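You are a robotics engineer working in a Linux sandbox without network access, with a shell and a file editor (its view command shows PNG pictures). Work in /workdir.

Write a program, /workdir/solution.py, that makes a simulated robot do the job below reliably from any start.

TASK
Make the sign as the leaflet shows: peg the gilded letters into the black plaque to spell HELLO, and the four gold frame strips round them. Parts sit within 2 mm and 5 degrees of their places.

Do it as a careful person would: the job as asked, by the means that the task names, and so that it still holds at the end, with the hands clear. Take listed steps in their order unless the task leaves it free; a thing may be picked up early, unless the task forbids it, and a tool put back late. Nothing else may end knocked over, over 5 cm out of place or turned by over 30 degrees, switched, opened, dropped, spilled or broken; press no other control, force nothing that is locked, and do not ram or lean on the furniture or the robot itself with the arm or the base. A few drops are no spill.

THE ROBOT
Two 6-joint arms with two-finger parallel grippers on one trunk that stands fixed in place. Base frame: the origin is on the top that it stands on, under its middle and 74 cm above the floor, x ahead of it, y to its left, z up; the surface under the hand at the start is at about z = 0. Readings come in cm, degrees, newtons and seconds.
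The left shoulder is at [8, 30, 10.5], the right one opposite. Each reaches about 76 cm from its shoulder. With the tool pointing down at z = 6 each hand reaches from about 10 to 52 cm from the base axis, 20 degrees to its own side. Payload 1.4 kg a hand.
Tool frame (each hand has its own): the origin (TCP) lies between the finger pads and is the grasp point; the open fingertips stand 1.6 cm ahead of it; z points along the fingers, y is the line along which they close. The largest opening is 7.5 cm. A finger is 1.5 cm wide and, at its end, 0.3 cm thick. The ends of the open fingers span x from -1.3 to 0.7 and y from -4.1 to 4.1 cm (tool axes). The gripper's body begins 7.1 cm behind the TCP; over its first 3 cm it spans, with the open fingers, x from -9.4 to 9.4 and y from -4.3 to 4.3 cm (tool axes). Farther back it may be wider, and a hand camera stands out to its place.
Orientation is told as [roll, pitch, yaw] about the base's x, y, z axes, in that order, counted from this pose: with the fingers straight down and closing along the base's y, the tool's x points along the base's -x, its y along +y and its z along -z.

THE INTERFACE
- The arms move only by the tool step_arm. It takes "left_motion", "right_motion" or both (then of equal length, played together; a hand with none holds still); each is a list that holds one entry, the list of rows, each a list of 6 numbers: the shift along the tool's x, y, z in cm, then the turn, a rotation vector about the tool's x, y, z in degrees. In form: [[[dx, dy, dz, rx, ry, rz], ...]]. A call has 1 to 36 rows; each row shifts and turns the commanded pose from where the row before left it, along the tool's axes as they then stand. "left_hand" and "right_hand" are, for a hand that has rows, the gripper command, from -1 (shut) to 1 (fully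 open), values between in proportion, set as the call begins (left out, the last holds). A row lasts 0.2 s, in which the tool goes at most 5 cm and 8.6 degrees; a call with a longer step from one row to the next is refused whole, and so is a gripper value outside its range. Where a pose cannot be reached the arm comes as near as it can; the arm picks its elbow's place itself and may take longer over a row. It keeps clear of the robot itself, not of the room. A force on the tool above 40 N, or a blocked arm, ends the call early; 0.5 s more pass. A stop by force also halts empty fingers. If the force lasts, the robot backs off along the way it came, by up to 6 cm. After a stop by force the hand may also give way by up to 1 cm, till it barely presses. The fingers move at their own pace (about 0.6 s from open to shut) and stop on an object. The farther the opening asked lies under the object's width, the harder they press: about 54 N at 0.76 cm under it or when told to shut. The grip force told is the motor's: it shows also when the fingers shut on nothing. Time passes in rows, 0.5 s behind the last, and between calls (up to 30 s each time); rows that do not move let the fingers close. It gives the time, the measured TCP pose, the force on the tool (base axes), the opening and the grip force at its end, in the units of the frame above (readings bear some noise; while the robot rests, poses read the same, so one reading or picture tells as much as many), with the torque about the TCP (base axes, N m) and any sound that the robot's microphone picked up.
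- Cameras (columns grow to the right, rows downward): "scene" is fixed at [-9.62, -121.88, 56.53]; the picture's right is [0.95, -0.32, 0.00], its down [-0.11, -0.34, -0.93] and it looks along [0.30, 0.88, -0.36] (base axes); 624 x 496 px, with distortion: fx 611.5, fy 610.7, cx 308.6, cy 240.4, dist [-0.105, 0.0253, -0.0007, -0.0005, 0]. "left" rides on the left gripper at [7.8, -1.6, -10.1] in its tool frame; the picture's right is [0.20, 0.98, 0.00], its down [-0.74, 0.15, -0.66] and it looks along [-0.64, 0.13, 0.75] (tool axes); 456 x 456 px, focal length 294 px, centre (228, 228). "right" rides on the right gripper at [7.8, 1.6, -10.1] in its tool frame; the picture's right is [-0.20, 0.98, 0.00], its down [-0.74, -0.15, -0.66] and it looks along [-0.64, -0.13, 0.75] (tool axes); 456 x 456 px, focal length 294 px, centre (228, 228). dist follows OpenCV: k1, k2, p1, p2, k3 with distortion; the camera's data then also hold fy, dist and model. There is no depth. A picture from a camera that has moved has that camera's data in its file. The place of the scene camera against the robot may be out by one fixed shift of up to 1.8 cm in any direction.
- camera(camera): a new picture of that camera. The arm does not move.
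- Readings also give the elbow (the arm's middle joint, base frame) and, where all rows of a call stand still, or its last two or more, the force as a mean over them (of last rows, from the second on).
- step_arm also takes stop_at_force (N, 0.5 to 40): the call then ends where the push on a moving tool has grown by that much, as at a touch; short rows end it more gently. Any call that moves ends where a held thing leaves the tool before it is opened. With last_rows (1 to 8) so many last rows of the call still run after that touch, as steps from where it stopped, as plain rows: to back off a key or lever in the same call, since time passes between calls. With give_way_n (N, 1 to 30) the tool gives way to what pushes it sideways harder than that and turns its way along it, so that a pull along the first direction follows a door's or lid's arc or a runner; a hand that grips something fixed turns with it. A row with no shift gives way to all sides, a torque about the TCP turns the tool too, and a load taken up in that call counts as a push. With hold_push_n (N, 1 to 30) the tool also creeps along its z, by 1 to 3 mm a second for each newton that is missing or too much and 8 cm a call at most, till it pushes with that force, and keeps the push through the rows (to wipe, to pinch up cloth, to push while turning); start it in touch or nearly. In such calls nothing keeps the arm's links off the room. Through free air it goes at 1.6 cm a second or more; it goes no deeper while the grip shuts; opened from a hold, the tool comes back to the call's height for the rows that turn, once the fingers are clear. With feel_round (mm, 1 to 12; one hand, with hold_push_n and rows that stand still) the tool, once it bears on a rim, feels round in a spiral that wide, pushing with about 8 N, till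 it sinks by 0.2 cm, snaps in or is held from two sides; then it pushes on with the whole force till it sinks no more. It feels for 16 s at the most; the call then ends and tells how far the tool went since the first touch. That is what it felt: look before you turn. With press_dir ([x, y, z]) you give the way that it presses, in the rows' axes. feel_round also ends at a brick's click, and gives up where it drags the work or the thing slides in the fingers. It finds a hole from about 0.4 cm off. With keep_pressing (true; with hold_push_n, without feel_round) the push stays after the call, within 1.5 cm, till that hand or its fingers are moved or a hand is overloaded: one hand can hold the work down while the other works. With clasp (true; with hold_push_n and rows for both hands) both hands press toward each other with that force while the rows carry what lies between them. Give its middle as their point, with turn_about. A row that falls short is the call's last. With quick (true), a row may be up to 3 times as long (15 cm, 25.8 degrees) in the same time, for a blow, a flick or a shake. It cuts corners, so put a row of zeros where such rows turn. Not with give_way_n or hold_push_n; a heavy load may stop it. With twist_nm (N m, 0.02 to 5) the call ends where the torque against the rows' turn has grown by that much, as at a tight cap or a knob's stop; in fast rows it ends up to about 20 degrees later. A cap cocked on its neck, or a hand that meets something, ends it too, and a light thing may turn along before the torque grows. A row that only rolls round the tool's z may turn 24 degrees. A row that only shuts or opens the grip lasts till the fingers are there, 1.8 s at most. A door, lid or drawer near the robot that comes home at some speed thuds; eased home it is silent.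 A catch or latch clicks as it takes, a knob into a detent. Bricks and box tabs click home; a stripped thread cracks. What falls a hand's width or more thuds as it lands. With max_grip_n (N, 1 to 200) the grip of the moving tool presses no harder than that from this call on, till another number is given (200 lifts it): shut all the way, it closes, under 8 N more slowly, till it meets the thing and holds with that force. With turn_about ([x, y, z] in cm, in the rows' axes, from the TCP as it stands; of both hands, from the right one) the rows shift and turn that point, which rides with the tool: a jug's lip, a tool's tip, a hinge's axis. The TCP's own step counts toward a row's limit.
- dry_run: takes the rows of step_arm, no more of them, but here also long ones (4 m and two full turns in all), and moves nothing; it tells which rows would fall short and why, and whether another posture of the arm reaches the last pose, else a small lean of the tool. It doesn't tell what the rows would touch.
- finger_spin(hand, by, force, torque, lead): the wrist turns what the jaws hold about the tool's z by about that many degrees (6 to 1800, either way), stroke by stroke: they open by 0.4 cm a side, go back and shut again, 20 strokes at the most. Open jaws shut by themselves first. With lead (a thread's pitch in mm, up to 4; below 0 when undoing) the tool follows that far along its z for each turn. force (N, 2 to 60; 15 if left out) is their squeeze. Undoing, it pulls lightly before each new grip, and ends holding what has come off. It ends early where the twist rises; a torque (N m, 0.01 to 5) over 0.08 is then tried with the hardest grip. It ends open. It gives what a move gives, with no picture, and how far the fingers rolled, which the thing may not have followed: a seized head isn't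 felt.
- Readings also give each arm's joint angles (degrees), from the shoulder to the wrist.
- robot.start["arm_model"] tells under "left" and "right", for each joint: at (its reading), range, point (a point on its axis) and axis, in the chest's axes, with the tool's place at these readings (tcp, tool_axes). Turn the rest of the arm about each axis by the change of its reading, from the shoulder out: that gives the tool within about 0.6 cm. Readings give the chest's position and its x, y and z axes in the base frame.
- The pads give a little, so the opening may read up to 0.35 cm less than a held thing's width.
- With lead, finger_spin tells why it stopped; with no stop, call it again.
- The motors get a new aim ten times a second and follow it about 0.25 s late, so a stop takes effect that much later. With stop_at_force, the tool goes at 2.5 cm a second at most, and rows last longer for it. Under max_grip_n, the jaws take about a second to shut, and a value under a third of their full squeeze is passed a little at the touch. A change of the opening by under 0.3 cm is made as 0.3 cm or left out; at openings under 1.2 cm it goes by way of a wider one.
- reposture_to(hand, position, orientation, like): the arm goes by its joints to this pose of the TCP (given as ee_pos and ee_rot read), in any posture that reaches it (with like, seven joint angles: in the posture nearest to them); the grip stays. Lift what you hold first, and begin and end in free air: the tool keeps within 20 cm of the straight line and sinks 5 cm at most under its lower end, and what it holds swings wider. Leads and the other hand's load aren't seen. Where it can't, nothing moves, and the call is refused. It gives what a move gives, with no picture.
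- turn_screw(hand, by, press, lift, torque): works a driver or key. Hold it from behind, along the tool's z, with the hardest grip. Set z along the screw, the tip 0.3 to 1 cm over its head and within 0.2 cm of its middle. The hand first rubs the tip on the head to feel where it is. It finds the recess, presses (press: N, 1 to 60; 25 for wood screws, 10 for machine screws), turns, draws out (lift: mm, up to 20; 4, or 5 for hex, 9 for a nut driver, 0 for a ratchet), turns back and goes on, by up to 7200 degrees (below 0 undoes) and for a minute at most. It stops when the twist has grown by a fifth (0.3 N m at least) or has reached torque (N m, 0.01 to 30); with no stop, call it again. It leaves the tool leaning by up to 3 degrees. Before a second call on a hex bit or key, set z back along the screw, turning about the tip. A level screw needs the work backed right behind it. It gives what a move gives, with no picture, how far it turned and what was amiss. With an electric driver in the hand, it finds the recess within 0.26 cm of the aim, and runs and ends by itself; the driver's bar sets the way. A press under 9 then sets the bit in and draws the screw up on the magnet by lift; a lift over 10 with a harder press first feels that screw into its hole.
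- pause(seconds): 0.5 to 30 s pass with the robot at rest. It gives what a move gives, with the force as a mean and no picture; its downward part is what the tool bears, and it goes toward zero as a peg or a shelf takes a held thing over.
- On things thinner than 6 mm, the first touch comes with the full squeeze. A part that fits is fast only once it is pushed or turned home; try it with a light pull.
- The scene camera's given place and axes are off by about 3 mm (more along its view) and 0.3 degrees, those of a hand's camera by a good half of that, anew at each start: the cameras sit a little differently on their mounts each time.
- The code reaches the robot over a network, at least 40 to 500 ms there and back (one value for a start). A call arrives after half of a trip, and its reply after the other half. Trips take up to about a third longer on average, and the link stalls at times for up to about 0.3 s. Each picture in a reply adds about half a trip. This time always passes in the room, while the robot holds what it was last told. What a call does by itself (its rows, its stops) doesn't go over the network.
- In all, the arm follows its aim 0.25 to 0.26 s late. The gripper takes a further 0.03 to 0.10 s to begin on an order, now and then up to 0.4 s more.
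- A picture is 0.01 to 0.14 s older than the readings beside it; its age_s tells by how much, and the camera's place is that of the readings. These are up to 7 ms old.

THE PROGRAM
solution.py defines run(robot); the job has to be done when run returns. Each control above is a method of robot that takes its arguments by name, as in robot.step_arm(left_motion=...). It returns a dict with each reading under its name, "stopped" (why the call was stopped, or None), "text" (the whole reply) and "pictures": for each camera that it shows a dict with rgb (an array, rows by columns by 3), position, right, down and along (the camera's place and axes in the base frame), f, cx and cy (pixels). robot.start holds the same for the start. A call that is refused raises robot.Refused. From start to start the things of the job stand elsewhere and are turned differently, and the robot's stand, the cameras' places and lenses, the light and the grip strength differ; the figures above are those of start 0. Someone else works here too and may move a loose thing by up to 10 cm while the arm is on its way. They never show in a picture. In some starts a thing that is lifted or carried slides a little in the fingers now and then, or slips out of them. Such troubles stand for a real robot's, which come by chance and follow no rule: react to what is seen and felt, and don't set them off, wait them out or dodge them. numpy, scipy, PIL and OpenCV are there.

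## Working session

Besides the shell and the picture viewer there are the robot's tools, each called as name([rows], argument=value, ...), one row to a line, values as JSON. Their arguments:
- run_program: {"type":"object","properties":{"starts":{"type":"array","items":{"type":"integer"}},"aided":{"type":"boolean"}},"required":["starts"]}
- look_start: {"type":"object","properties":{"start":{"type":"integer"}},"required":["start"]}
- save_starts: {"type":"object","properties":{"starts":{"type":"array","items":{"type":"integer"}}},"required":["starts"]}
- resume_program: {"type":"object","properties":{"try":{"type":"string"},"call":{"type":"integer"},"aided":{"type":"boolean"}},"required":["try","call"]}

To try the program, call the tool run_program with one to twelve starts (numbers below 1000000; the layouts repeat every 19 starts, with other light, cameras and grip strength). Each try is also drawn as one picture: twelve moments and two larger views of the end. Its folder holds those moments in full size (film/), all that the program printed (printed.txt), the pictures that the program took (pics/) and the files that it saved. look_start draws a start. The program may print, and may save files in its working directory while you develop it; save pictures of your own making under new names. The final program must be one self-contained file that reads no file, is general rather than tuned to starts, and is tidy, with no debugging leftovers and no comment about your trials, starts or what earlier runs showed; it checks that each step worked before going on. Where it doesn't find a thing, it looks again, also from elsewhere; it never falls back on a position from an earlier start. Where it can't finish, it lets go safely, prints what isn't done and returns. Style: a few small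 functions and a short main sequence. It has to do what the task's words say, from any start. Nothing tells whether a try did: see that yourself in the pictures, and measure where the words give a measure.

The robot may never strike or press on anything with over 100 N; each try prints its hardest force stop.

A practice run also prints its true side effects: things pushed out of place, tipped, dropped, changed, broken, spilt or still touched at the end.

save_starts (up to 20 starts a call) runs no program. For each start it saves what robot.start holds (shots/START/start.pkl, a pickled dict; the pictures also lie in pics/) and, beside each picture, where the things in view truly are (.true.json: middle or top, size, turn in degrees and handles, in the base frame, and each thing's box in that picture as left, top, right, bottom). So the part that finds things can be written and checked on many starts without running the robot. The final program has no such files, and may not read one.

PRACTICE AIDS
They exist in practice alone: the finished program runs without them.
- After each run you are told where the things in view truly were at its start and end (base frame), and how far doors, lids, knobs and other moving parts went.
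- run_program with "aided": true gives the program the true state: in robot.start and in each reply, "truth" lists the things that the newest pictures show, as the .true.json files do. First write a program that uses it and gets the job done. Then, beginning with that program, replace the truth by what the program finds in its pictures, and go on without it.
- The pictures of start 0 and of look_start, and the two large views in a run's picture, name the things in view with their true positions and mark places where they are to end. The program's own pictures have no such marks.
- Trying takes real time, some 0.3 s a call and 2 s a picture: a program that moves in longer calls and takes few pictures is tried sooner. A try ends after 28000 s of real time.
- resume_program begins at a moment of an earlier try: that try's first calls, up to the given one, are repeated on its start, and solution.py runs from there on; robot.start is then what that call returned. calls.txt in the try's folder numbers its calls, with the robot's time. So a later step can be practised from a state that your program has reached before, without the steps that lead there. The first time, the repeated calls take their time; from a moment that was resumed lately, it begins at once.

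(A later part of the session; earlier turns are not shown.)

```bash
cd /workdir; mkdir -p dev
cat > dev/kin.py <<'E'
import numpy as np
from scipy.spatial.transform import Rotation as Rot
DOWN = np.diag([-1.0, 1.0, -1.0])
def rot(v): return Rot.from_rotvec(np.asarray(v,float), degrees=True).as_matrix()
def rotvec(R): return Rot.from_matrix(R).as_rotvec(degrees=True)
def pose(R=np.eye(3), p=(0,0,0)):
    T=np.eye(4); T[:3,:3]=R; T[:3,3]=p; return T
def inv(T): return pose(T[:3,:3].T, -T[:3,:3].T@T[:3,3])
def rpy(a): return Rot.from_euler('xyz',a,degrees=True).as_matrix()@DOWN
def to_rpy(R): return Rot.from_matrix(R@DOWN).as_euler('xyz',degrees=True)
def tool_of(r,h): return pose(rpy(r[h+'_ee_rot']), r[h+'_ee_pos'])
def cam_of(p): return pose(np.array([p['right'],p['down'],p['along']]).T, p['position'])
class Model:
    def __init__(s,m,chest):
        k=[0,1,3,4,5,6]
        s.at=np.array(m['at'])[k]; s.rng=np.array(m['range'])[k]; s.pt=np.array(m['point'])[k]+chest; s.ax=np.array(m['axis'])[k]
        s.ax/=np.linalg.norm(s.ax,axis=1)[:,None]
        s.T0=pose(Rot.from_matrix(np.array(m['tool_axes']).T).as_matrix(), np.array(m['tcp'])+chest)
    def fk(s,q,jac=False):
        T=np.eye(4); A=[];P=[]
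        for a,p,d in zip(s.ax,s.pt,np.asarray(q)-s.at):
            A.append(T[:3,:3]@a); P.append(T[:3,:3]@p+T[:3,3])
            R=rot(a*d); T=T@pose(R,p-R@p)
        T=T@s.T0
        if not jac: return T
        A=np.array(A);P=np.array(P)
        return T,np.vstack([np.cross(A,T[:3,3]-P).T*np.pi/180,A.T])
    def ik(s,G,q=None):
        q=s.at.copy() if q is None else np.array(q,float)
        for i in range(60):
            T,J=s.fk(q,True); e=np.r_[G[:3,3]-T[:3,3],rotvec(G[:3,:3]@T[:3,:3].T)]
            if np.abs(e).max()<.01: return q
            d=np.linalg.solve(J.T@J+1e-4*np.eye(6),J.T@e); d*=min(1,20/np.abs(d).max())
            q=np.clip(q+d,s.rng[:,0],s.rng[:,1])
        return None
E
cat > dev/t1.py <<'E'
import pickle,sys; sys.path.insert(0,'dev')
from kin import *
np.set_printoptions(precision=3,suppress=True,linewidth=150)
for s in (0,3,6):
  d=pickle.load(open(f'shots/{s}/start.pkl','rb'))
  for h in ('left','right'):
    m=Model(d['arm_model'][h],np.array([0,0,10.5]))
    print(s,h,(inv(tool_of(d,h))@cam_of(d['pictures'][h]))[:3].ravel(), d['pictures'][h]['f'],d['pictures'][h]['cx'],d['pictures'][h]['cy'])
    T=m.fk([0,0,90,90,90,0]); print(T[:3].ravel())
m=Model(pickle.load(open(f'shots/3/start.pkl','rb'))['arm_model']['right'],np.array([0,0,10.5]))
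T=m.fk([35.0, 16.2, 87.2, 76.1, 89.5, 33.0]); print(T[:3,3],to_rpy(T[:3,:3]),'read 30.03, -10.09, 11.97 | 0.7, -0.1, 1.9')
for x in (12,15,20,25,30,35,40,45,50,55,60):
    zs=[z for z in range(0,40) if m.ik(pose(DOWN,[x,-30,z])) is not None]
    print(x, zs[:1],zs[-1:])
for s in range(19):
  d=pickle.load(open(f'shots/{s}/start.pkl','rb')); print(s,d['pictures']['left']['f'],d['pictures']['right']['f'],d['pictures']['right']['cx'],d['arm_model']['right']['point'][0],d['right_ee_pos'],d['left_ee_pos'])
E
python3 dev/t1.py
```

```text
0 left [  0.205  -0.738  -0.643   7.701   0.979   0.154   0.136  -1.673  -0.001  -0.658   0.753 -10.04 ] 294.1 228.0 228.0
[-1.     0.     0.    28.1    0.     1.     0.    30.    -0.     0.    -1.    18.876]
0 right [ -0.201  -0.739  -0.643   7.748   0.979  -0.153  -0.131   1.634  -0.001  -0.657   0.754 -10.107] 294.1 228.0 228.0
[ -1.      0.      0.     28.1     0.      1.     -0.    -29.999  -0.     -0.     -1.     18.878]
3 left [  0.202  -0.739  -0.643   7.786   0.979   0.152   0.133  -1.659  -0.     -0.657   0.754 -10.064] 294.1 228.0 228.0
[-1.     0.    -0.    28.099  0.     1.    -0.    29.999  0.    -0.    -1.    18.877]
3 right [ -0.204  -0.739  -0.643   7.763   0.979  -0.154  -0.134   1.62   -0.     -0.657   0.754 -10.101] 294.1 228.0 228.0
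[ -1.     -0.      0.     28.1    -0.      1.     -0.    -30.003  -0.     -0.     -1.     18.875]
6 left [  0.203  -0.738  -0.643   7.85    0.979   0.153   0.134  -1.575  -0.     -0.657   0.754 -10.074] 294.1 228.0 228.0
[-1.    -0.     0.    28.104 -0.     1.    -0.    29.995 -0.    -0.    -1.    18.869]
6 right [ -0.203  -0.739  -0.643   7.768   0.979  -0.154  -0.133   1.579  -0.001  -0.657   0.754 -10.13 ] 294.1 228.0 228.0
[ -1.     -0.      0.     28.105  -0.      1.      0.    -29.998  -0.      0.     -1.     18.869]
[ 30.025 -10.074  11.975] [ 0.691 -0.152  2.005] read 30.03, -10.09, 11.97 | 0.7, -0.1, 1.9
12 [0] [12]
15 [0] [14]
20 [0] [16]
25 [0] [17]
30 [0] [17]
35 [0] [17]
40 [0] [15]
45 [0] [12]
50 [0] [6]
55 [] []
60 [] []
0 294.1 294.1 228.0 [6.0, -30.0, -4.09] [39.93, -29.66, 13.05] [39.93, 29.69, 12.2]
1 294.1 294.1 228.0 [6.0, -30.0, -4.09] [39.95, -29.69, 13.06] [40.0, 29.65, 11.76]
2 294.1 294.1 228.0 [6.0, -30.0, -4.09] [39.93, -29.68, 13.04] [39.96, 29.68, 10.98]
3 294.1 294.1 228.0 [6.0, -30.0, -4.09] [39.93, -29.71, 13.08] [39.99, 29.66, 13.12]
4 294.1 294.1 228.0 [6.0, -30.0, -4.09] [39.87, -29.69, 13.08] [24.01, 49.09, 12.93]
5 294.1 294.1 228.0 [6.0, -30.0, -4.09] [40.0, -29.66, 13.04] [39.96, 29.59, 13.03]
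6 294.1 294.1 228.0 [6.0, -30.0, -4.09] [17.63, -52.94, 13.09] [39.92, 29.72, 13.04]
7 294.1 294.1 228.0 [6.0, -30.0, -4.09] [39.96, -29.76, 13.06] [39.93, 29.67, 11.91]
8 294.1 294.1 228.0 [6.0, -30.0, -4.09] [39.94, -29.68, 13.06] [39.95, 29.62, 13.0]
9 294.1 294.1 228.0 [6.0, -30.0, -4.09] [39.97, -29.67, 13.07] [39.93, 29.62, 13.02]
10 294.1 294.1 228.0 [6.0, -30.0, -4.09] [39.94, -29.68, 13.05] [39.97, 29.64, 13.04]
11 294.1 294.1 228.0 [6.0, -30.0, -4.09] [39.87, -29.68, 13.1] [39.97, 29.64, 13.01]
12 294.1 294.1 228.0 [6.0, -30.0, -4.09] [39.95, -29.63, 13.06] [39.96, 29.65, 11.46]
13 294.1 294.1 228.0 [6.0, -30.0, -4.09] [39.92, -29.77, 13.09] [21.46, 50.91, 12.13]
14 294.1 294.1 228.0 [6.0, -30.0, -4.09] [39.95, -29.7, 13.06] [39.94, 29.68, 11.9]
15 294.1 294.1 228.0 [6.0, -30.0, -4.09] [39.96, -29.69, 13.04] [39.97, 29.65, 13.04]
16 294.1 294.1 228.0 [6.0, -30.0, -4.09] [39.92, -29.65, 13.05] [39.97, 29.64, 12.97]
17 294.1 294.1 228.0 [6.0, -30.0, -4.09] [39.98, -29.72, 13.08] [39.96, 29.7, 11.9]
18 294.1 294.1 228.0 [6.0, -30.0, -4.09] [39.97, -29.7, 13.07] [39.92, 29.67, 12.28]
```

```bash
cd /workdir; cat >> dev/kin.py <<'E'

# ---- canonical arm: q = [yaw, shoulder, elbow, wrist pitch, wrist yaw, roll], right-arm signs
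SIDE={'left':1,'right':-1}
LIM=np.array([[-148,148],[-88,118],[16,175],[-88,88],[-88,88],[-118,118]],float)
def joints_of(r,h):
    q=np.array(r[h+'_joint angles'])[[0,1,3,4,5,6]]-[0,0,0,0,90,0]
    return q*([-1,1,1,1,-1,-1] if h=='left' else 1)
LINKS=[((0,0,0),(0,0,1)),((2,0,10.5),(0,1,0)),((0,0,26.4),(0,1,0)),((-6,0,24.5),(0,1,0)),((0,0,7.4),(1,0,0)),((0,0,0),(0,0,1))]
def frames(h,q):
    T=pose(p=(6,30*SIDE[h],0)); out=[]
    for (p,a),x in zip(LINKS,q):
        T=T@pose(rot(np.array(a)*x),p); out.append(T)
    return out+[T@pose(p=(4.4,0,16.62))]
def fk(h,q): return frames(h,q)[-1]
def ik(h,T):
    T=np.asarray(T); R=T[...,:3,:3]; P=T[...,:3,3]-R@np.array([4.4,0,16.62])-[6,30*SIDE[h],10.5]
    q1=np.arctan2(P[...,1],P[...,0]); c,s=np.cos(q1),np.sin(q1)
    z=R[...,2]; zr=c*z[...,0]+s*z[...,1]; zy=-s*z[...,0]+c*z[...,1]
    q5=-np.arcsin(np.clip(zy,-1,1)); phi=np.arctan2(zr,z[...,2])%(2*np.pi); phi=np.where(phi>1.6*np.pi,phi-2*np.pi,phi)
    r=np.hypot(P[...,0],P[...,1])-2-7.4*np.sin(phi); hh=P[...,2]-7.4*np.cos(phi)
    l1,l2=26.4,np.hypot(6,24.5); d2=r*r+hh*hh
    cb=(d2-l1*l1-l2*l2)/(2*l1*l2); b=np.arccos(np.clip(cb,-1,1))
    q2=np.arctan2(r,hh)-np.arctan2(l2*np.sin(b),l1+l2*np.cos(b)); q3=b+np.arctan2(6,24.5)
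    x0=np.stack([c*np.cos(phi),s*np.cos(phi),-np.sin(phi)],-1)
    q6=np.arctan2(-(x0*R[...,1]).sum(-1),(x0*R[...,0]).sum(-1))
    return np.degrees(np.stack([q1,q2,q3,phi-q2-q3,q5,q6],-1))
def margin(q): return np.minimum(q-LIM[:,0],LIM[:,1]-q).min(-1)
CAM={h:pose(Rot.from_matrix(np.array([[.203*s,-.739,-.643],[.979,.153*s,.134*s],[0,-.657,.754]])).as_matrix(),(7.8,-1.6*s,-10.1)) for h,s in SIDE.items()}
E
cat > dev/t2.py <<'E'
import pickle,sys; sys.path.insert(0,'dev')
from kin import *
np.set_printoptions(precision=3,suppress=True,linewidth=150)
d=pickle.load(open(f'shots/3/start.pkl','rb'))
rng=np.random.default_rng(0)
for h in SIDE:
    m=Model(d['arm_model'][h],np.array([0,0,10.5]))
    for i in range(4):
        q=rng.uniform(LIM[:,0]*.5+[0,30,20,0,0,0],LIM[:,1]*.7)
        qq=q*([-1,1,1,1,-1,-1] if h=='left' else 1)+[0,0,0,0,90,0]
        D=inv(m.fk(qq))@fk(h,q); print(h,D[:3,3],rotvec(D[:3,:3]),ik(h,fk(h,q))-q)
E
python3 dev/t2.py
```

```text
left [-0.005  0.001 -0.007] [-0.005  0.003  0.   ] [ 0. -0.  0. -0. -0.  0.]
left [-0.003  0.008 -0.006] [-0.002 -0.006  0.001] [ 0. -0.  0. -0. -0. -0.]
left [-0.005  0.003 -0.007] [-0.006 -0.002  0.001] [ 0.  0.  0. -0.  0. -0.]
left [-0.004  0.001 -0.006] [-0.007 -0.001 -0.001] [-0. -0.  0. -0. -0.  0.]
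right [ 0.001  0.001 -0.011] [-0.001  0.007  0.002] [-0. -0.  0. -0.  0. -0.]
right [ 0.007  0.004 -0.011] [-0.001  0.003  0.001] [-0. -0.  0. -0. -0. -0.]
right [ 0.     0.004 -0.012] [-0.004  0.003  0.003] [ 0.  0.  0. -0.  0. -0.]
right [ 0.003 -0.005 -0.006] [0.001 0.003 0.004] [ 0. -0.  0. -0. -0. -0.]
```

```bash
cd /workdir; cat > dev/ex.py <<'E'
import pickle,time
np.set_printoptions(precision=2,suppress=True,linewidth=170)
class Ex:
    def __init__(s,robot):
        s.robot=robot; s.r=dict(robot.start); s.cmd={h:tool_of(s.r,h) for h in SIDE}; s.log=[]; s.n=0
    def tool(s,h): return tool_of(s.r,h)
    def send(s,h,Ts,**kw):
        rows=[]
        for T in Ts:
            D=inv(s.cmd[h])@T; rows.append([float(x) for x in np.r_[D[:3,3],rotvec(D[:3,:3])]]); s.cmd[h]=T
        for i in range(0,len(rows),36):
            r=s.robot.step_arm(**{h+'_motion':[rows[i:i+36]]},**kw); s.r.update(r)
        return r
    def go(s,h,T,**kw):
        q0=ik(h,s.cmd[h]); q1=ik(h,T)
        if margin(q1)<0: print('UNREACH',h,q1); return None
        n=1
        while True:
            Ts=[fk(h,q0+(q1-q0)*k/n) for k in range(n+1)]
            D=[inv(a)@b for a,b in zip(Ts,Ts[1:])]
            if max(np.linalg.norm(d[:3,3]) for d in D)<4 and max(np.linalg.norm(rotvec(d[:3,:3])) for d in D)<8: break
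            n+=1
        r=s.send(h,Ts[1:]+[T]*2,**kw); s.rep(h,r); return r
    def line(s,h,T,n,**kw):
        A=s.cmd[h]; w=rotvec(T[:3,:3]@A[:3,:3].T)
        r=s.send(h,[pose(rot(w*k/n)@A[:3,:3],A[:3,3]+(T[:3,3]-A[:3,3])*k/n) for k in range(1,n+1)],**kw); s.rep(h,r); return r
    def rep(s,h,r):
        M=s.tool(h); C=s.cmd[h]
        print(round(r['t'],1),h,'cmd',C[:3,3],'err',M[:3,3]-C[:3,3],rotvec(M[:3,:3]@C[:3,:3].T),'dq',joints_of(s.r,h)-ik(h,C),'F',r[h+'_force'],r[h+'_grip_width'],r['stopped'] or '')
    def snap(s,c,tag=''):
        r=s.robot.camera(camera=c); p=r['pictures'][c]
        s.log.append(dict(cam=c,tag=tag,pic=p,r={k:v for k,v in s.r.items() if k not in('pictures','text')},cmd=dict(s.cmd),truth=r.get('truth'))); return p
    def save(s): pickle.dump(s.log,open('log.pkl','wb'))
def tilted(yaw,pitch=0,roll=0): return rot((0,0,yaw))@rot((0,-pitch,0))@rot((roll,0,0))@DOWN
def aim(h,R,target,dist,px=(228,110)):
    d=np.array([(px[0]-228)/294.1,(px[1]-228)/294.1,1]); d/=np.linalg.norm(d)
    return pose(R,np.array(target)-R@(CAM[h][:3,3]+CAM[h][:3,:3]@d*dist))
E
cat > dev/e1.py <<'E'
def run(robot):
    e=Ex(robot)
    P=np.array([30.1,-5,2.4])
    for h in ('right','left'):
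        sg=SIDE[h]
        for yaw,pitch,roll,dy,dist in [(0,0,0,0,24),(0,0,0,8,20),(0,0,0,-6,22),(30,10,0,0,24),(60,0,0,0,23),(90,10,0,0,24),(120,0,0,3,22),(-30,0,0,3,22),(-50,10,0,3,22),(0,25,0,0,24),(0,10,20,0,24),(0,10,-20,0,24),(40,30,0,0,28),(0,-8,0,8,18),(0,0,0,0,24)]:
            T=aim(h,tilted(-sg*yaw,pitch,roll*sg),P+[0,dy*sg,0],dist)
            if e.go(h,T): e.snap(h,'plaque')
        e.go(h,pose(tilted(0,60),[40,sg*5-5,24])); e.snap(h,'leaflet')
        e.go(h,pose(tilted(0,40),[42,sg*10-8,20])); e.snap(h,'leaflet')
        e.go(h,pose(tilted(0,15),[44,sg*10-8,15])); e.snap(h,'leaflet')
        e.go(h,pose(DOWN,[30,sg*35,14]))
    e.snap('scene')
    e.save()
E
cat dev/kin.py dev/ex.py dev/e1.py > solution.py
```

```text
(no output)
```

run_program(starts=[3])

```text
start 3: the program ran to its end; ended at 74 s after 56 calls; force stops 0; side effects: none; picture: runs/005_start3/film.png
truly, at the start (base frame, cm): gilded letter middle [29.4, -38.3, 2.2], turned 124.0 degrees; gilded letter middle [20.3, 24.5, 1.1], turned 165.0 degrees; gilded letter middle [51.7, 20.5, 1.1], turned -80.0 degrees; gilded letter middle [27.8, 34.6, 1.1], turned 101.0 degrees; gilded letter middle [36.3, 35.6, 1.1], turned -151.0 degrees; long frame strip middle [40.7, -5.0, 2.4], turned -90.0 degrees; long frame strip middle [45.5, -5.0, 2.4], turned 90.0 degrees; short frame strip middle [37.2, -43.5, 1.3], turned 136.0 degrees; short frame strip middle [37.6, -23.9, 1.7], turned 161.0 degrees; black sign plaque middle [30.1, -5.0, 1.8], turned -90.0 degrees; sign project board middle [35.7, -5.0, 1.1], turned -90.0 degrees; sign leaflet middle [61.5, -7.7, 13.3], turned -93.0 degrees; thread spool middle [65.7, 62.0, 2.2], turned 90.0 degrees
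truly, at the end (base frame, cm): gilded letter middle [29.4, -38.3, 2.2], turned 124.0 degrees; gilded letter middle [20.3, 24.5, 1.1], turned 165.0 degrees; gilded letter middle [51.7, 20.5, 1.1], turned -80.0 degrees; gilded letter middle [27.8, 34.6, 1.1], turned 101.0 degrees; gilded letter middle [36.3, 35.6, 1.1], turned -151.0 degrees; long frame strip middle [40.7, -5.0, 2.4], turned -90.0 degrees; long frame strip middle [45.5, -5.0, 2.4], turned 90.0 degrees; short frame strip middle [37.2, -43.5, 1.3], turned 136.0 degrees; short frame strip middle [37.6, -23.9, 1.7], turned 161.0 degrees; black sign plaque middle [30.1, -5.0, 1.8], turned -90.0 degrees; sign project board middle [35.7, -5.0, 1.1], turned -90.0 degrees; sign leaflet middle [61.5, -7.7, 13.3], turned -93.0 degrees
17  0.34 -0.24  0.83 -0.63  0.66] F [2.3, 1.8, 1.8] 7.49 
37.1 right cmd [ 42. -18.  20.] err [0.31 0.27 0.37] [ 0.15 -0.8  -0.57] dq [ 0.5   0.44 -0.9  -0.1   0.84  0.73] F [-3.4, -2.4, -3.1] 7.49 
39.2 right cmd [ 44. -18.  15.] err [ 0.08 -0.03  0.12] [-0.1  -0.4  -0.63] dq [ 0.05 -0.1  -0.09 -0.08  0.42  0.52] F [-6.3, -2.3, -3.1] 7.49 
42.0 right cmd [ 30. -35.  14.] err [ 0.11  0.02 -0.05] [-0.4  0.  -0.5] dq [ 0.28  0.24 -0.14 -0.1   0.4   0.78] F [2.3, -0.1, -0.4] 7.49 
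UNREACH left [-50.78  56.59  13.76 109.65  -0.   -50.78]
44.6 left cmd [31.46  3.26 11.19] err [-0.26 -0.11  0.21] [-0.2  0.3 -0.5] dq [-0.26 -0.1  -0.33  0.53  0.3   0.24] F [-4.1, 3.6, -1.2] 7.49 
UNREACH left [-54.44  61.13  13.76 105.11  -0.   -54.44]
46.8 left cmd [28.27 -3.96 14.79] err [-0.18 -0.22 -0.03] [-0.66  0.03  0.29] dq [-0.15 -0.46  0.77 -0.8   0.34 -0.49] F [-4.2, 6.4, -3.8] 7.49 
UNREACH left [-55.84  58.69  13.76 107.55  -0.     4.16]
49.7 left cmd [30.09 -2.89 14.79] err [ 0.11  0.01 -0.09] [ 0.1  -0.59  0.4 ] dq [-0.05 -0.23  0.57 -0.62 -0.52 -0.44] F [0.1, 0.1, -1.2] 7.49 
UNREACH left [-59.33  36.78  54.5   88.72  -0.    60.67]
54.2 left cmd [30.66 -1.53 13.08] err [-0.1  -0.03 -0.13] [-0.14  0.04 -0.5 ] dq [-0.15 -0.15  0.63 -0.47  0.1   0.35] F [-1.5, 1.6, -2.9] 7.49 
UNREACH left [ -52.63   30.24   63.8    88.17   -9.76 -102.82]
56.7 left cmd [24.86 -5.01 13.82] err [-0.35  0.13 -0.26] [0.18 0.8  0.58] dq [-0.12 -0.03  0.37  0.43  0.55 -0.81] F [1.3, -4.9, 1.4] 7.49 
UNREACH left [-62.17  62.04  13.76 117.94 -17.7  -66.09]
58.9 left cmd [28.13 -0.71 14.05] err [-0.06  0.24 -0.04] [ 0.79 -0.1   0.44] dq [-0.1  -0.03 -0.09  0.7  -0.82 -0.3 ] F [3.9, -3.3, 2.9] 7.49 
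61.5 left cmd [22.86  0.71 15.95] err [-0.33  0.19 -0.23] [0.17 1.03 0.2 ] dq [-0.04 -0.14  0.38  0.44  0.6  -0.56] F [1.5, -3.5, 2.7] 7.49 
64.4 left cmd [33.05  3.39  8.95] err [ 0.23  0.26 -0.  ] [ 0.09 -0.9  -0.61] dq [ 0.18 -0.56  0.59 -0.63 -0.75  0.7 ] F [-5.4, 4.8, -1.0] 7.49 
UNREACH left [-50.78  56.59  13.76 109.65  -0.   -50.78]
67.7 left cmd [40.  0. 24.] err [-0.09  0.02 -0.34] [ 0.05  0.8  -0.11] dq [ 0.09  0.14 -0.01  0.59  0.67 -0.38] F [2.0, -3.6, 1.8] 7.49 
69.7 left cmd [42.  2. 20.] err [ 0.36 -0.03  0.18] [ 0.08 -0.9   0.16] dq [ 0.01  0.15 -0.22 -0.64 -0.62  0.28] F [-4.9, 4.1, -3.9] 7.49 
UNREACH left [-36.42  56.44  13.76  97.63  -8.84 -35.48]
73.6 left cmd [30. 35. 14.] err [0.05 0.09 0.1 ] [ 0.5 -0.4  0.5] dq [ 0.02 -0.26 -0.04 -0.2  -0.4  -0.48] F [4.0, 0.7, 1.7] 7.49
```

```bash
cd /workdir; cat > dev/mont.py <<'E'
import sys,pickle,cv2,numpy as np
def mont(ims,out,cols=4,scale=1,labels=None):
    ims=[cv2.resize(i,None,fx=scale,fy=scale,interpolation=cv2.INTER_CUBIC if scale>1 else cv2.INTER_AREA) if scale!=1 else i.copy() for i in ims]
    H=max(i.shape[0] for i in ims); W=max(i.shape[1] for i in ims); rows=-(-len(ims)//cols)
    M=np.zeros((H*rows,W*min(cols,len(ims)),3),np.uint8)
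    for k,i in enumerate(ims):
        if i.ndim==2: i=np.dstack([i]*3)
        i=np.ascontiguousarray(i)
        if labels is not None: cv2.putText(i,str(labels[k]),(3,i.shape[0]-6),0,.5,(0,255,0),1,cv2.LINE_AA)
        M[k//cols*H:k//cols*H+i.shape[0],k%cols*W:k%cols*W+i.shape[1]]=i
    cv2.imwrite(out,M[...,::-1])
if __name__=='__main__':
    L=pickle.load(open(sys.argv[1]+'/log.pkl','rb')); idx=eval(sys.argv[2]) if len(sys.argv)>2 else range(len(L))
    mont([L[i]['pic']['rgb'] for i in idx],'/workdir/v/a.png',int(sys.argv[3]) if len(sys.argv)>3 else 4,float(sys.argv[4]) if len(sys.argv)>4 else 1,list(idx)); print(len(L))
E
python3 dev/mont.py runs/005_start3 "[0,1,3,4,8,11,12,13,14,15,16,20]"
```

```text
28
```

View /workdir/v/a.png

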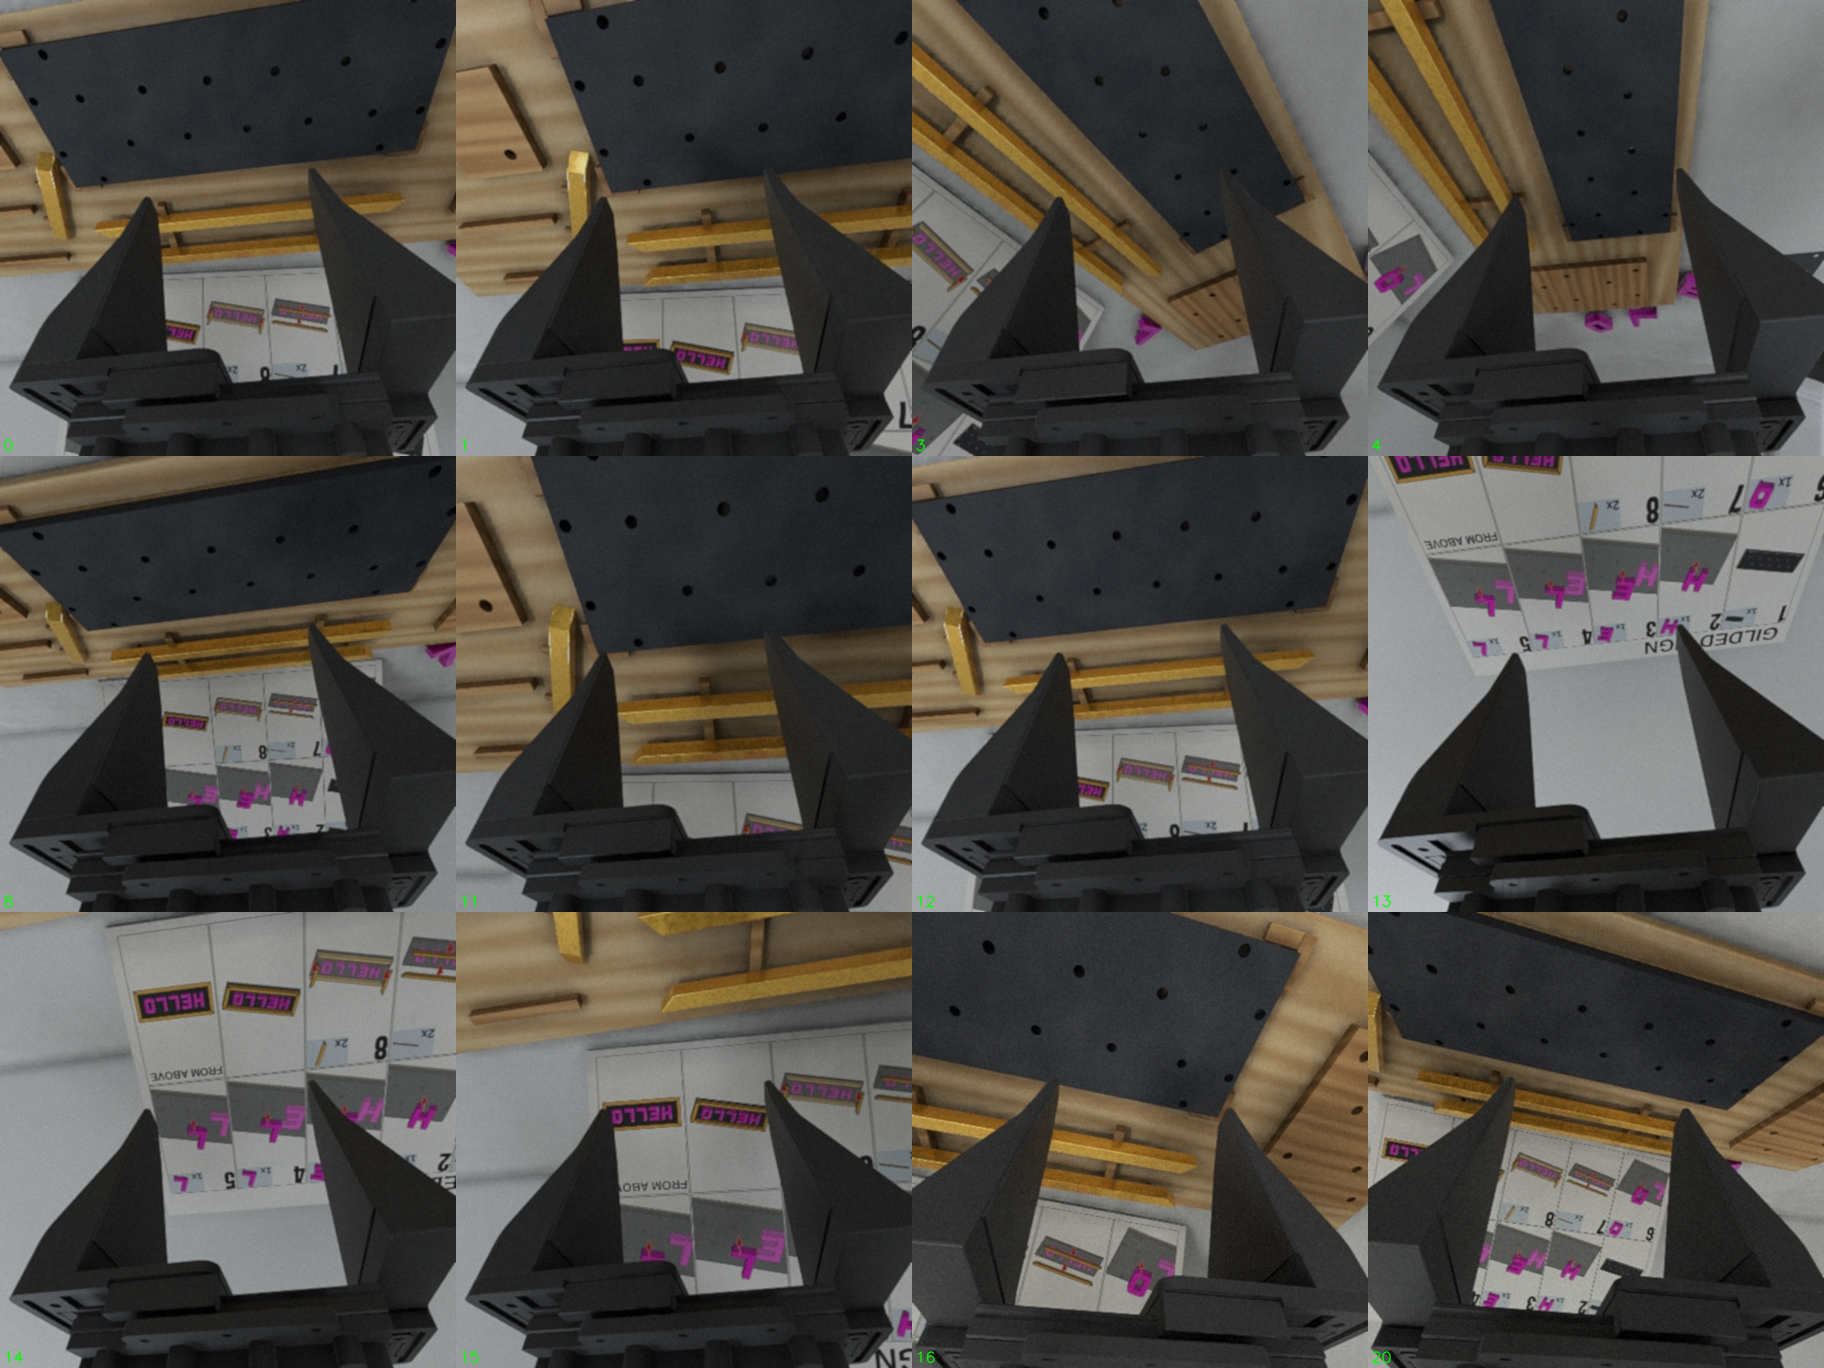

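```bash
cd /workdir; cat > dev/t3.py <<'E'
import pickle,sys,cv2; sys.path.insert(0,'dev')
from kin import *
from mont import mont
np.set_printoptions(precision=2,suppress=True,linewidth=150)
L=pickle.load(open('runs/005_start3/log.pkl','rb'))
def holes(rgb):
    g=cv2.GaussianBlur(rgb.astype(np.float32).mean(2),(0,0),1.0)
    bg=cv2.medianBlur(rgb.mean(2).astype(np.uint8),25).astype(np.float32)
    d=1-(g+3)/(bg+3)
    n,lab,st,c=cv2.connectedComponentsWithStats(((d>.3)&(bg<70)).astype(np.uint8))
    out=[]
    for i in range(1,n):
        if 6<st[i,4]<250 and max(st[i,2:4])<2.5*min(st[i,2:4]) and st[i,1]>0: out.append(c[i])
    return np.array(out)
im=L[0]['pic']['rgb']; H=holes(im)
big=cv2.resize(np.clip(im[:240].astype(float)*2.2,0,255).astype(np.uint8),None,fx=3.5,fy=3.5,interpolation=cv2.INTER_CUBIC)
for i,p in enumerate(H): cv2.putText(big,str(i),tuple((p*3.5+[14,0]).astype(int)),0,.6,(0,255,0),1)
print(H)
cv2.imwrite('v/a.png',big[...,::-1])
C=cam_of(L[0]['pic'])
for p in H:
    d=C[:3,:3]@np.r_[(p-227.5)/294.1,1]; X=C[:3,3]+d*(2.4-C[2,3])/d[2]; print(np.array([-5-X[1],X[0]-30.1]),end=' ')
E
python3 dev/t3.py
```

```text
[[ 28.82  40.09]
 [440.37  43.06]
 [  5.    48.73]
 [ 42.63  54.42]
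 [345.35  60.88]
 [274.42  70.89]
 [206.76  80.17]
 [141.95  89.29]
 [ 79.69  98.19]
 [ 33.02 101.18]
 [420.07 109.79]
 [371.95 112.61]
 [307.92 120.53]
 [246.37 128.41]
 [187.19 135.64]
 [  2.37 142.46]
 [130.36 142.88]
 [379.4  147.16]
 [412.75 147.12]
 [ 62.95 153.92]
 [313.41 173.47]
 [103.56 178.74]
 [165.88 211.25]
 [181.44 242.8 ]
 [110.93 348.47]
 [ 82.66 355.  ]
 [215.9  355.6 ]
 [109.22 371.13]
 [ 18.33 378.33]
 [ 72.74 389.76]
 [223.91 388.37]
 [318.86 391.  ]
 [ 55.   393.19]
 [411.87 434.52]
 [ 72.16 430.95]
 [190.27 436.4 ]
 [117.31 443.8 ]
 [196.66 442.26]
 [417.34 450.57]
 [ 84.59 449.29]]
[11.74 -6.88] [-15.02  -1.3 ] [13.6  -6.75] [11.35 -5.95] [-8.82 -1.48] [-3.94 -1.82] [ 0.87 -2.19] [ 5.64 -2.53] [10.38 -2.86] [13.87 -3.35] [-14.67   3.11] [-11.06   2.59] [-6.19  2.22] [-1.36  1.88] [3.41 1.51] [18.3  -0.95] [8.14 1.18] [-12.01   5.7 ] [-14.76   6.26] [14.06  0.96] [-6.57  7.14] [11.86  3.88] [7.64 8.51] [ 7.42 12.92] [25.18 32.86] [30.61 33.89] [ 9.51 38.82] [29.15 40.4 ] [46.46 39.56] [39.73 46.51] [11.   52.43] [-7.24 57.98] [44.01 47.29] [-32.01  94.45] [53.75 70.27] [26.28 81.89] [47.96 83.88] [26.11 87.72] [-37.25 113.  ] [59.58 86.98] 
```

View /workdir/v/a.png

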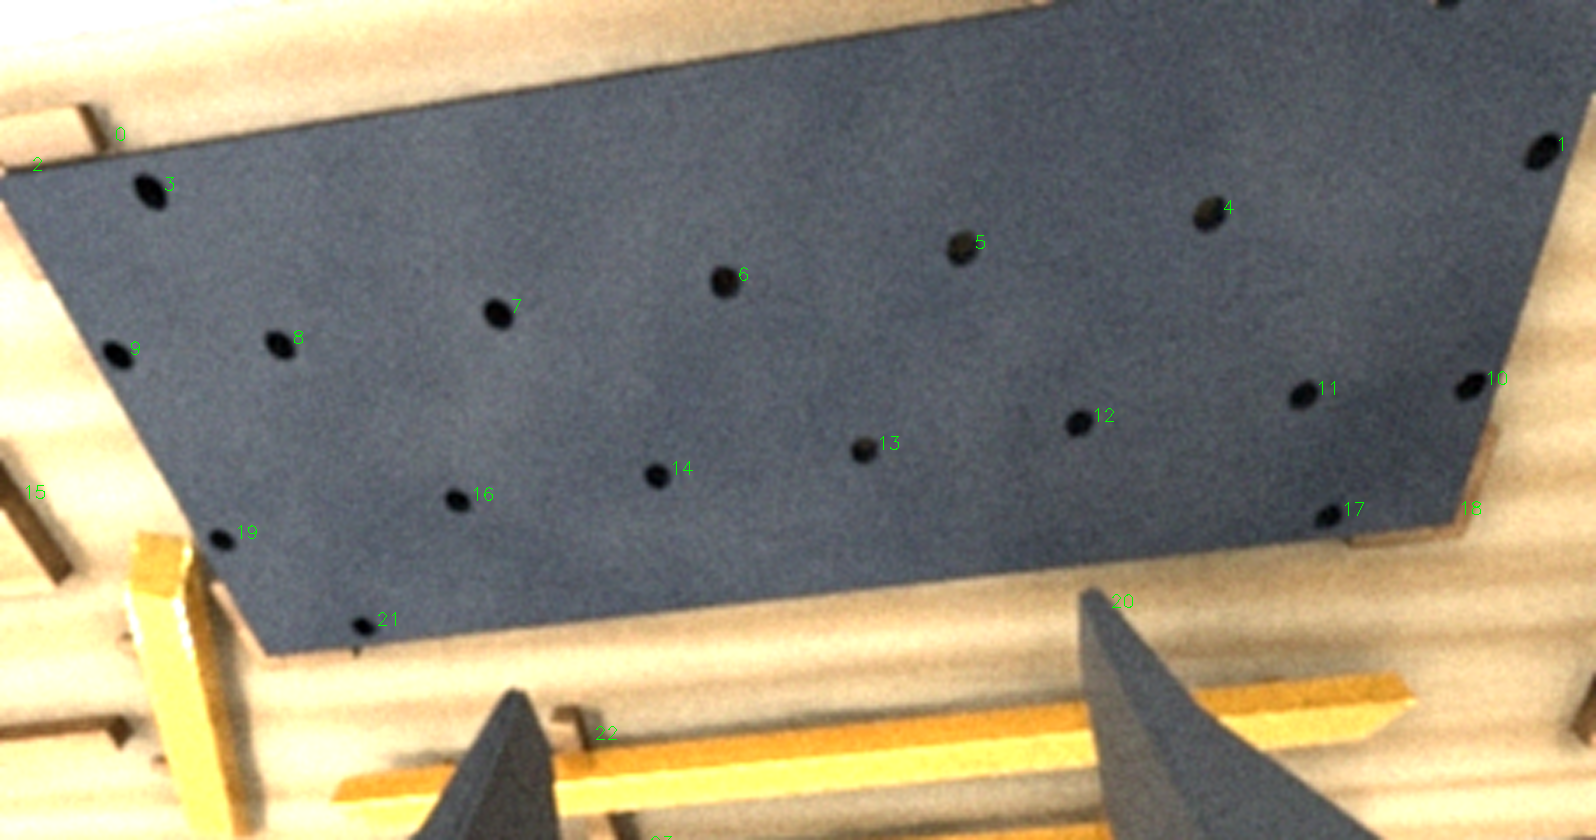

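```bash
cd /workdir; cat > dev/t4.py <<'E'
import pickle,sys,cv2; sys.path.insert(0,'dev')
from kin import *
from scipy.optimize import least_squares
np.set_printoptions(precision=2,suppress=True,linewidth=150)
L=[l for l in pickle.load(open('runs/005_start3/log.pkl','rb')) if l['tag']=='plaque']
def holes(rgb):
    g=cv2.GaussianBlur(rgb.astype(np.float32).mean(2),(0,0),.7)
    bg=cv2.medianBlur(rgb.mean(2).astype(np.uint8),25).astype(np.float32)
    d=1-(g+3)/(bg+3)
    n,lab,st,c=cv2.connectedComponentsWithStats(((d>.25)&(bg<70)).astype(np.uint8))
    out=[]
    for i in range(1,n):
        if 6<st[i,4]<250 and max(st[i,2:4])<2.5*min(st[i,2:4]) and st[i,1]>0 and c[i][1]<260: out.append(c[i])
    return np.array(out)
M=np.array([[4.8*k+a,b,0] for k in range(-2,3) for a,b in((-1.25,1.95),(1.25,-1.95))]+[[a*12,b*5,0] for a in(-1,1) for b in(-1,1)]+[[a*14.4,b*2.2,0] for a in(-1,1) for b in(-1,1)])
P=pose(rot((0,0,-90)),(30.1,-5,2.4))
def proj(T,X,c=227.5):
    Y=X@T[:3,:3].T+T[:3,3]; return Y[:,:2]/Y[:,2:]*294.1+c
def upd(T,x): return T@pose(rot(x[3:]),x[:3])
obs=[];Ts=[];keep=[]
for l in L:
    H=holes(l['pic']['rgb']); T=inv(cam_of(l['pic']))@P; best=(0,)
    C=inv(T); d=np.c_[(H-227.5)/294.1,np.ones(len(H))]@C[:3,:3].T; X=C[:3,3]-d*C[2,3]/d[:,2:]
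    for yaw in range(-8,9):
        Y=M@rot((0,0,yaw)).T
        for t in (X[:,None]-Y).reshape(-1,3):
            if np.linalg.norm(t)<3:
                sc=np.maximum(0,1-np.linalg.norm(X[:,None]-Y-t,axis=2).min(0)/.7).sum()
                if sc>best[0]: best=(sc,yaw,t)
    T=T@pose(rot((0,0,best[1])),best[2])
    for th in (9,6,4,2.5):
        D=np.linalg.norm(proj(T,M)[:,None]-H,axis=2); i=np.where(D.min(1)<th)[0]; j=D.argmin(1)[i]
        T=upd(T,least_squares(lambda x:(proj(upd(T,x),M[i])-H[j]).ravel(),np.zeros(6),loss='soft_l1').x)
    if len(i)>6: obs.append((i,H[j])); Ts.append(T); keep.append(l)
def geo(g): return np.array([[g[0]*k+a,b,0] for k in range(-2,3) for a,b in((-g[1],g[2]),(g[1],-g[2]))]+[[a*g[3],b*g[4],0] for a in(-1,1) for b in(-1,1)]+[[a*14.4,b*g[5],0] for a in(-1,1) for b in(-1,1)])
def res(x,free):
    X=geo(x[:6]) 
    if free: X=X+np.c_[x[-36:].reshape(18,2),np.zeros(18)]
    return np.concatenate([(proj(upd(T,x[6+6*k:12+6*k]),X[i])-h).ravel() for k,(T,(i,h)) in enumerate(zip(Ts,obs))]+([x[-36:]] if free else []))
x=least_squares(res,np.r_[4.8,1.25,1.95,12,5,2.2,np.zeros(6*len(Ts))],args=(0,),loss='soft_l1',f_scale=.3).x
print(x[:6].round(3).tolist(),np.std(res(x,0)))
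x2=least_squares(res,np.r_[x,np.zeros(36)],args=(1,),loss='soft_l1',f_scale=.3).x; print(x2[-36:].reshape(18,2).T)
out=[]
for k,l in enumerate(keep):
    h=l['cam']; Ct=P@inv(upd(Ts[k],x[6+6*k:12+6*k])); Tt=Ct@inv(CAM[h]); Tr=tool_of(l['r'],h)
    print(h,len(obs[k][0]),joints_of(l['r'],h),'dp',Tt[:3,3]-Tr[:3,3],'dR',rotvec(Tt[:3,:3]@Tr[:3,:3].T),'dq',ik(h,Tt)-ik(h,Tr))
    out.append((l,Ct))
pickle.dump(out,open('v/cal3.pkl','wb'))
E
python3 dev/t4.py
```

```text
[4.8, 1.249, 1.949, 11.996, 5.0, 2.198] 0.18835935664430614
[[-0.01 -0.    0.    0.01  0.    0.    0.    0.    0.   -0.    0.   -0.   -0.    0.   -0.   -0.   -0.   -0.  ]
 [-0.    0.    0.   -0.   -0.    0.    0.   -0.   -0.01 -0.   -0.    0.    0.   -0.    0.    0.    0.   -0.  ]]
right 17 [41.  24.9 68.2 86.6 -0.5 40.6] dp [-0.1   0.   -0.07] dR [-1.11 -1.43  3.8 ] dq [ 1.21 -0.1   0.08 -0.34  1.76 -2.6 ]
right 11 [28.8 16.3 89.3 75.1 -0.2 29.4] dp [-0.02 -0.11 -0.03] dR [-1.35 -0.91  3.59] dq [ 1.06 -0.03 -0.03 -0.1   1.65 -2.51]
right 15 [46.1 12.7 84.7 73.7  2.  16.3] dp [ 0.03 -0.06 -0.12] dR [-1.61 -1.39  3.52] dq [ 1.12  0.14  0.09 -0.14  1.72 -2.7 ]
right 11 [ 47.6  28.1  66.1  85.3   0.7 -11.8] dp [ 0.3  -0.03 -0.02] dR [-0.94 -1.45  3.46] dq [ 0.72 -0.08  0.22 -0.48  1.67 -2.76]
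right 12 [ 45.2  14.3  82.5  76.6  -6.6 -43.7] dp [ 0.2   0.05 -0.24] dR [-0.49 -1.69  3.58] dq [ 0.7  -0.58  1.34 -1.27  1.19 -3.06]
right 8 [ 50.8  15.5  85.4  78.7  -0.4 -68.8] dp [ 0.39  0.21 -0.01] dR [-0.32 -0.52  3.53] dq [ 0.14  0.28 -0.25 -0.1   0.58 -3.39]
right 11 [34.3 15.9 85.3 78.9 -0.2 63.7] dp [-0.18 -0.06 -0.08] dR [-1.25 -1.15  3.7 ] dq [ 1.12 -0.1   0.05 -0.2   1.68 -2.58]
right 9 [41.7 11.8 89.4 78.8  9.3 91. ] dp [-0.16  0.02 -0.09] dR [-1.63 -0.7   3.47] dq [ 1.1   0.39 -0.37  0.13  1.68 -2.41]
right 18 [ 57.5   1.4 100.3  64.7  20.3  55.4] dp [-0.13 -0.08 -0.11] dR [-2.42 -1.53  3.28] dq [ 1.44  0.23  0.2  -0.12  2.07 -2.56]
right 17 [ 32.2  -3.4 106.3  58.4 -11.   33. ] dp [-0.09 -0.18 -0.25] dR [-1.88 -2.11  2.98] dq [ 1.21 -0.34  0.41 -0.37  2.01 -2.59]
right 16 [ 51.  -20.8 115.7  56.    4.9  10. ] dp [ 0.03 -0.17 -0.14] dR [-2.06 -2.44  2.76] dq [ 1.61 -0.4   0.72 -0.48  2.23 -2.57]
right 9 [26.4 25.7 82.8 78.2 -3.  25.6] dp [ 0.14 -0.11 -0.03] dR [-0.83 -1.17  3.76] dq [ 0.87 -0.07 -0.13 -0.36  1.59 -2.73]
right 17 [41.1 25.6 67.4 86.7 -0.5 40.4] dp [-0.1   0.02 -0.08] dR [-1.19 -1.4   3.72] dq [ 1.24  0.02 -0.07 -0.22  1.8  -2.49]
left 11 [-42.1  29.2  70.3  80.6   0.3 -41.6] dp [ 0.37 -0.23 -0.71] dR [-0.53 -0.12  2.26] dq [ 0.42  0.2   1.3  -1.95  0.31 -1.84]
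left 15 [-56.   32.6  56.3  81.6  -4.  -26. ] dp [ 0.32 -0.52 -0.73] dR [-0.4   0.3   2.35] dq [ 0.23  1.06  0.03 -1.1   0.12 -2.18]
left 12 [-55.   33.3  55.3  82.9   5.2  34.2] dp [-0.37 -0.66 -0.82] dR [-0.06  0.27  2.2 ] dq [-0.76  0.53  1.07 -1.77 -0.19 -2.98]
left 10 [-46.   31.9  62.7  85.4   0.1 -75.5] dp [ 0.41 -0.05 -0.85] dR [-0.4  -0.1   2.33] dq [ 0.51 -0.37  2.54 -2.54  0.2  -1.82]
left 16 [-65.8  22.2  74.9  72.8 -22.1 -64.3] dp [ 0.48 -0.19 -0.77] dR [-0.84  0.35  2.02] dq [ 0.76  0.48  1.06 -1.61  0.43 -1.46]
left 17 [-46.6  10.   92.3  57.    5.9 -46.3] dp [ 0.46 -0.28 -0.58] dR [-0.4   0.61  2.01] dq [ 0.39  0.81  0.49 -1.35  0.1  -1.77]
left 18 [-63.1  -2.3 101.3  53.7 -10.7 -20.8] dp [ 0.16 -0.61 -0.58] dR [-0.67  0.81  1.72] dq [ 0.09  1.22  0.11 -1.2   0.17 -1.95]
left 9 [-38.1  38.3  63.   84.4   4.2 -37.3] dp [ 0.58 -0.05 -0.76] dR [-1.15 -0.54  2.39] dq [ 0.91 -0.51  2.4  -3.14  0.71 -1.43]
```

```bash
cd /workdir
sed -i "s/print(round(r\['t'\],1),h,'cmd'/print(file=LOG,flush=True,*(round(r['t'],1),h,'cmd'/; s/r\['stopped'\] or '')/r['stopped'] or ''))/; s/^class Ex:/LOG=open('log.txt','w')\nclass Ex:/" dev/ex.py
cat > dev/e2.py <<'E'
def look(e,h,target,dist,yaws,pitch=0,tag='',px=(228,110)):
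    for yaw in yaws:
        for p in (pitch,pitch+10,pitch+20,pitch+30):
            T=aim(h,tilted(yaw,p),target,dist,px)
            if margin(ik(h,T))>1 and T[2,3]>5.5:
                e.go(h,T); e.snap(h,tag); break
def run(robot):
    e=Ex(robot)
    look(e,'right',(29.4,-38.3,3),17,(-90,-40,10,60),tag='H')
    look(e,'right',(37.2,-43.5,2),17,(-100,-50,0,50),tag='S')
    look(e,'right',(37.6,-23.9,2),17,(-80,-40,10,60,100),tag='S')
    e.go('right',pose(DOWN,[30,-35,14]))
    look(e,'left',(20.3,24.5,1.5),16.5,(-110,-60,-10,40),tag='E')
    look(e,'left',(27.8,34.6,1.5),16.5,(-80,-30,20,70),tag='L')
    look(e,'left',(36.3,35.6,1.5),16.5,(-80,-30,20,70),tag='O')
    e.go('left',pose(DOWN,[30,35,14]))
    e.go('right',pose(tilted(70,45),[30,-14,24]))
    for g in (1,-.4):
      for yaw in (-110,-90,-60,-30,0,30,60,90):
        e.go('left',pose(tilted(yaw-30),[29,12,13]),left_hand=g); e.snap('right','grip'); e.snap('scene','grip')
      e.snap('left','own')
    e.go('left',pose(tilted(-30),[29,12,13]),left_hand=-1); e.snap('left','own')
    e.save()
E
cat dev/kin.py dev/ex.py dev/e2.py > solution.py
```

```text
(no output)
```

run_program(starts=[3])

```text
start 3: the program ran to its end; ended at 139 s after 105 calls; force stops 0; side effects: none; picture: runs/006_start3/film.png
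truly, at the start (base frame, cm): gilded letter middle [29.4, -38.3, 2.2], turned 124.0 degrees; gilded letter middle [20.3, 24.5, 1.1], turned 165.0 degrees; gilded letter middle [51.7, 20.5, 1.1], turned -80.0 degrees; gilded letter middle [27.8, 34.6, 1.1], turned 101.0 degrees; gilded letter middle [36.3, 35.6, 1.1], turned -151.0 degrees; long frame strip middle [40.7, -5.0, 2.4], turned -90.0 degrees; long frame strip middle [45.5, -5.0, 2.4], turned 90.0 degrees; short frame strip middle [37.2, -43.5, 1.3], turned 136.0 degrees; short frame strip middle [37.6, -23.9, 1.7], turned 161.0 degrees; black sign plaque middle [30.1, -5.0, 1.8], turned -90.0 degrees; sign project board middle [35.7, -5.0, 1.1], turned -90.0 degrees; sign leaflet middle [61.5, -7.7, 13.3], turned -93.0 degrees; thread spool middle [65.7, 62.0, 2.2], turned 90.0 degrees
truly, at the end (base frame, cm): gilded letter middle [29.4, -38.3, 2.2], turned 124.0 degrees; gilded letter middle [20.3, 24.5, 1.1], turned 165.0 degrees; gilded letter middle [51.7, 20.5, 1.1], turned -80.0 degrees; gilded letter middle [27.8, 34.6, 1.1], turned 101.0 degrees; gilded letter middle [36.3, 35.6, 1.1], turned -151.0 degrees; long frame strip middle [40.7, -5.0, 2.4], turned -90.0 degrees; long frame strip middle [45.5, -5.0, 2.4], turned 90.0 degrees; short frame strip middle [37.2, -43.5, 1.3], turned 136.0 degrees; short frame strip middle [37.6, -23.9, 1.7], turned 161.0 degrees; sign project board middle [35.7, -5.0, 1.1], turned -90.0 degrees; black sign plaque middle [30.1, -5.0, 1.8], turned -90.0 degrees; sign leaflet middle [61.5, -7.7, 13.3], turned -93.0 degrees
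```

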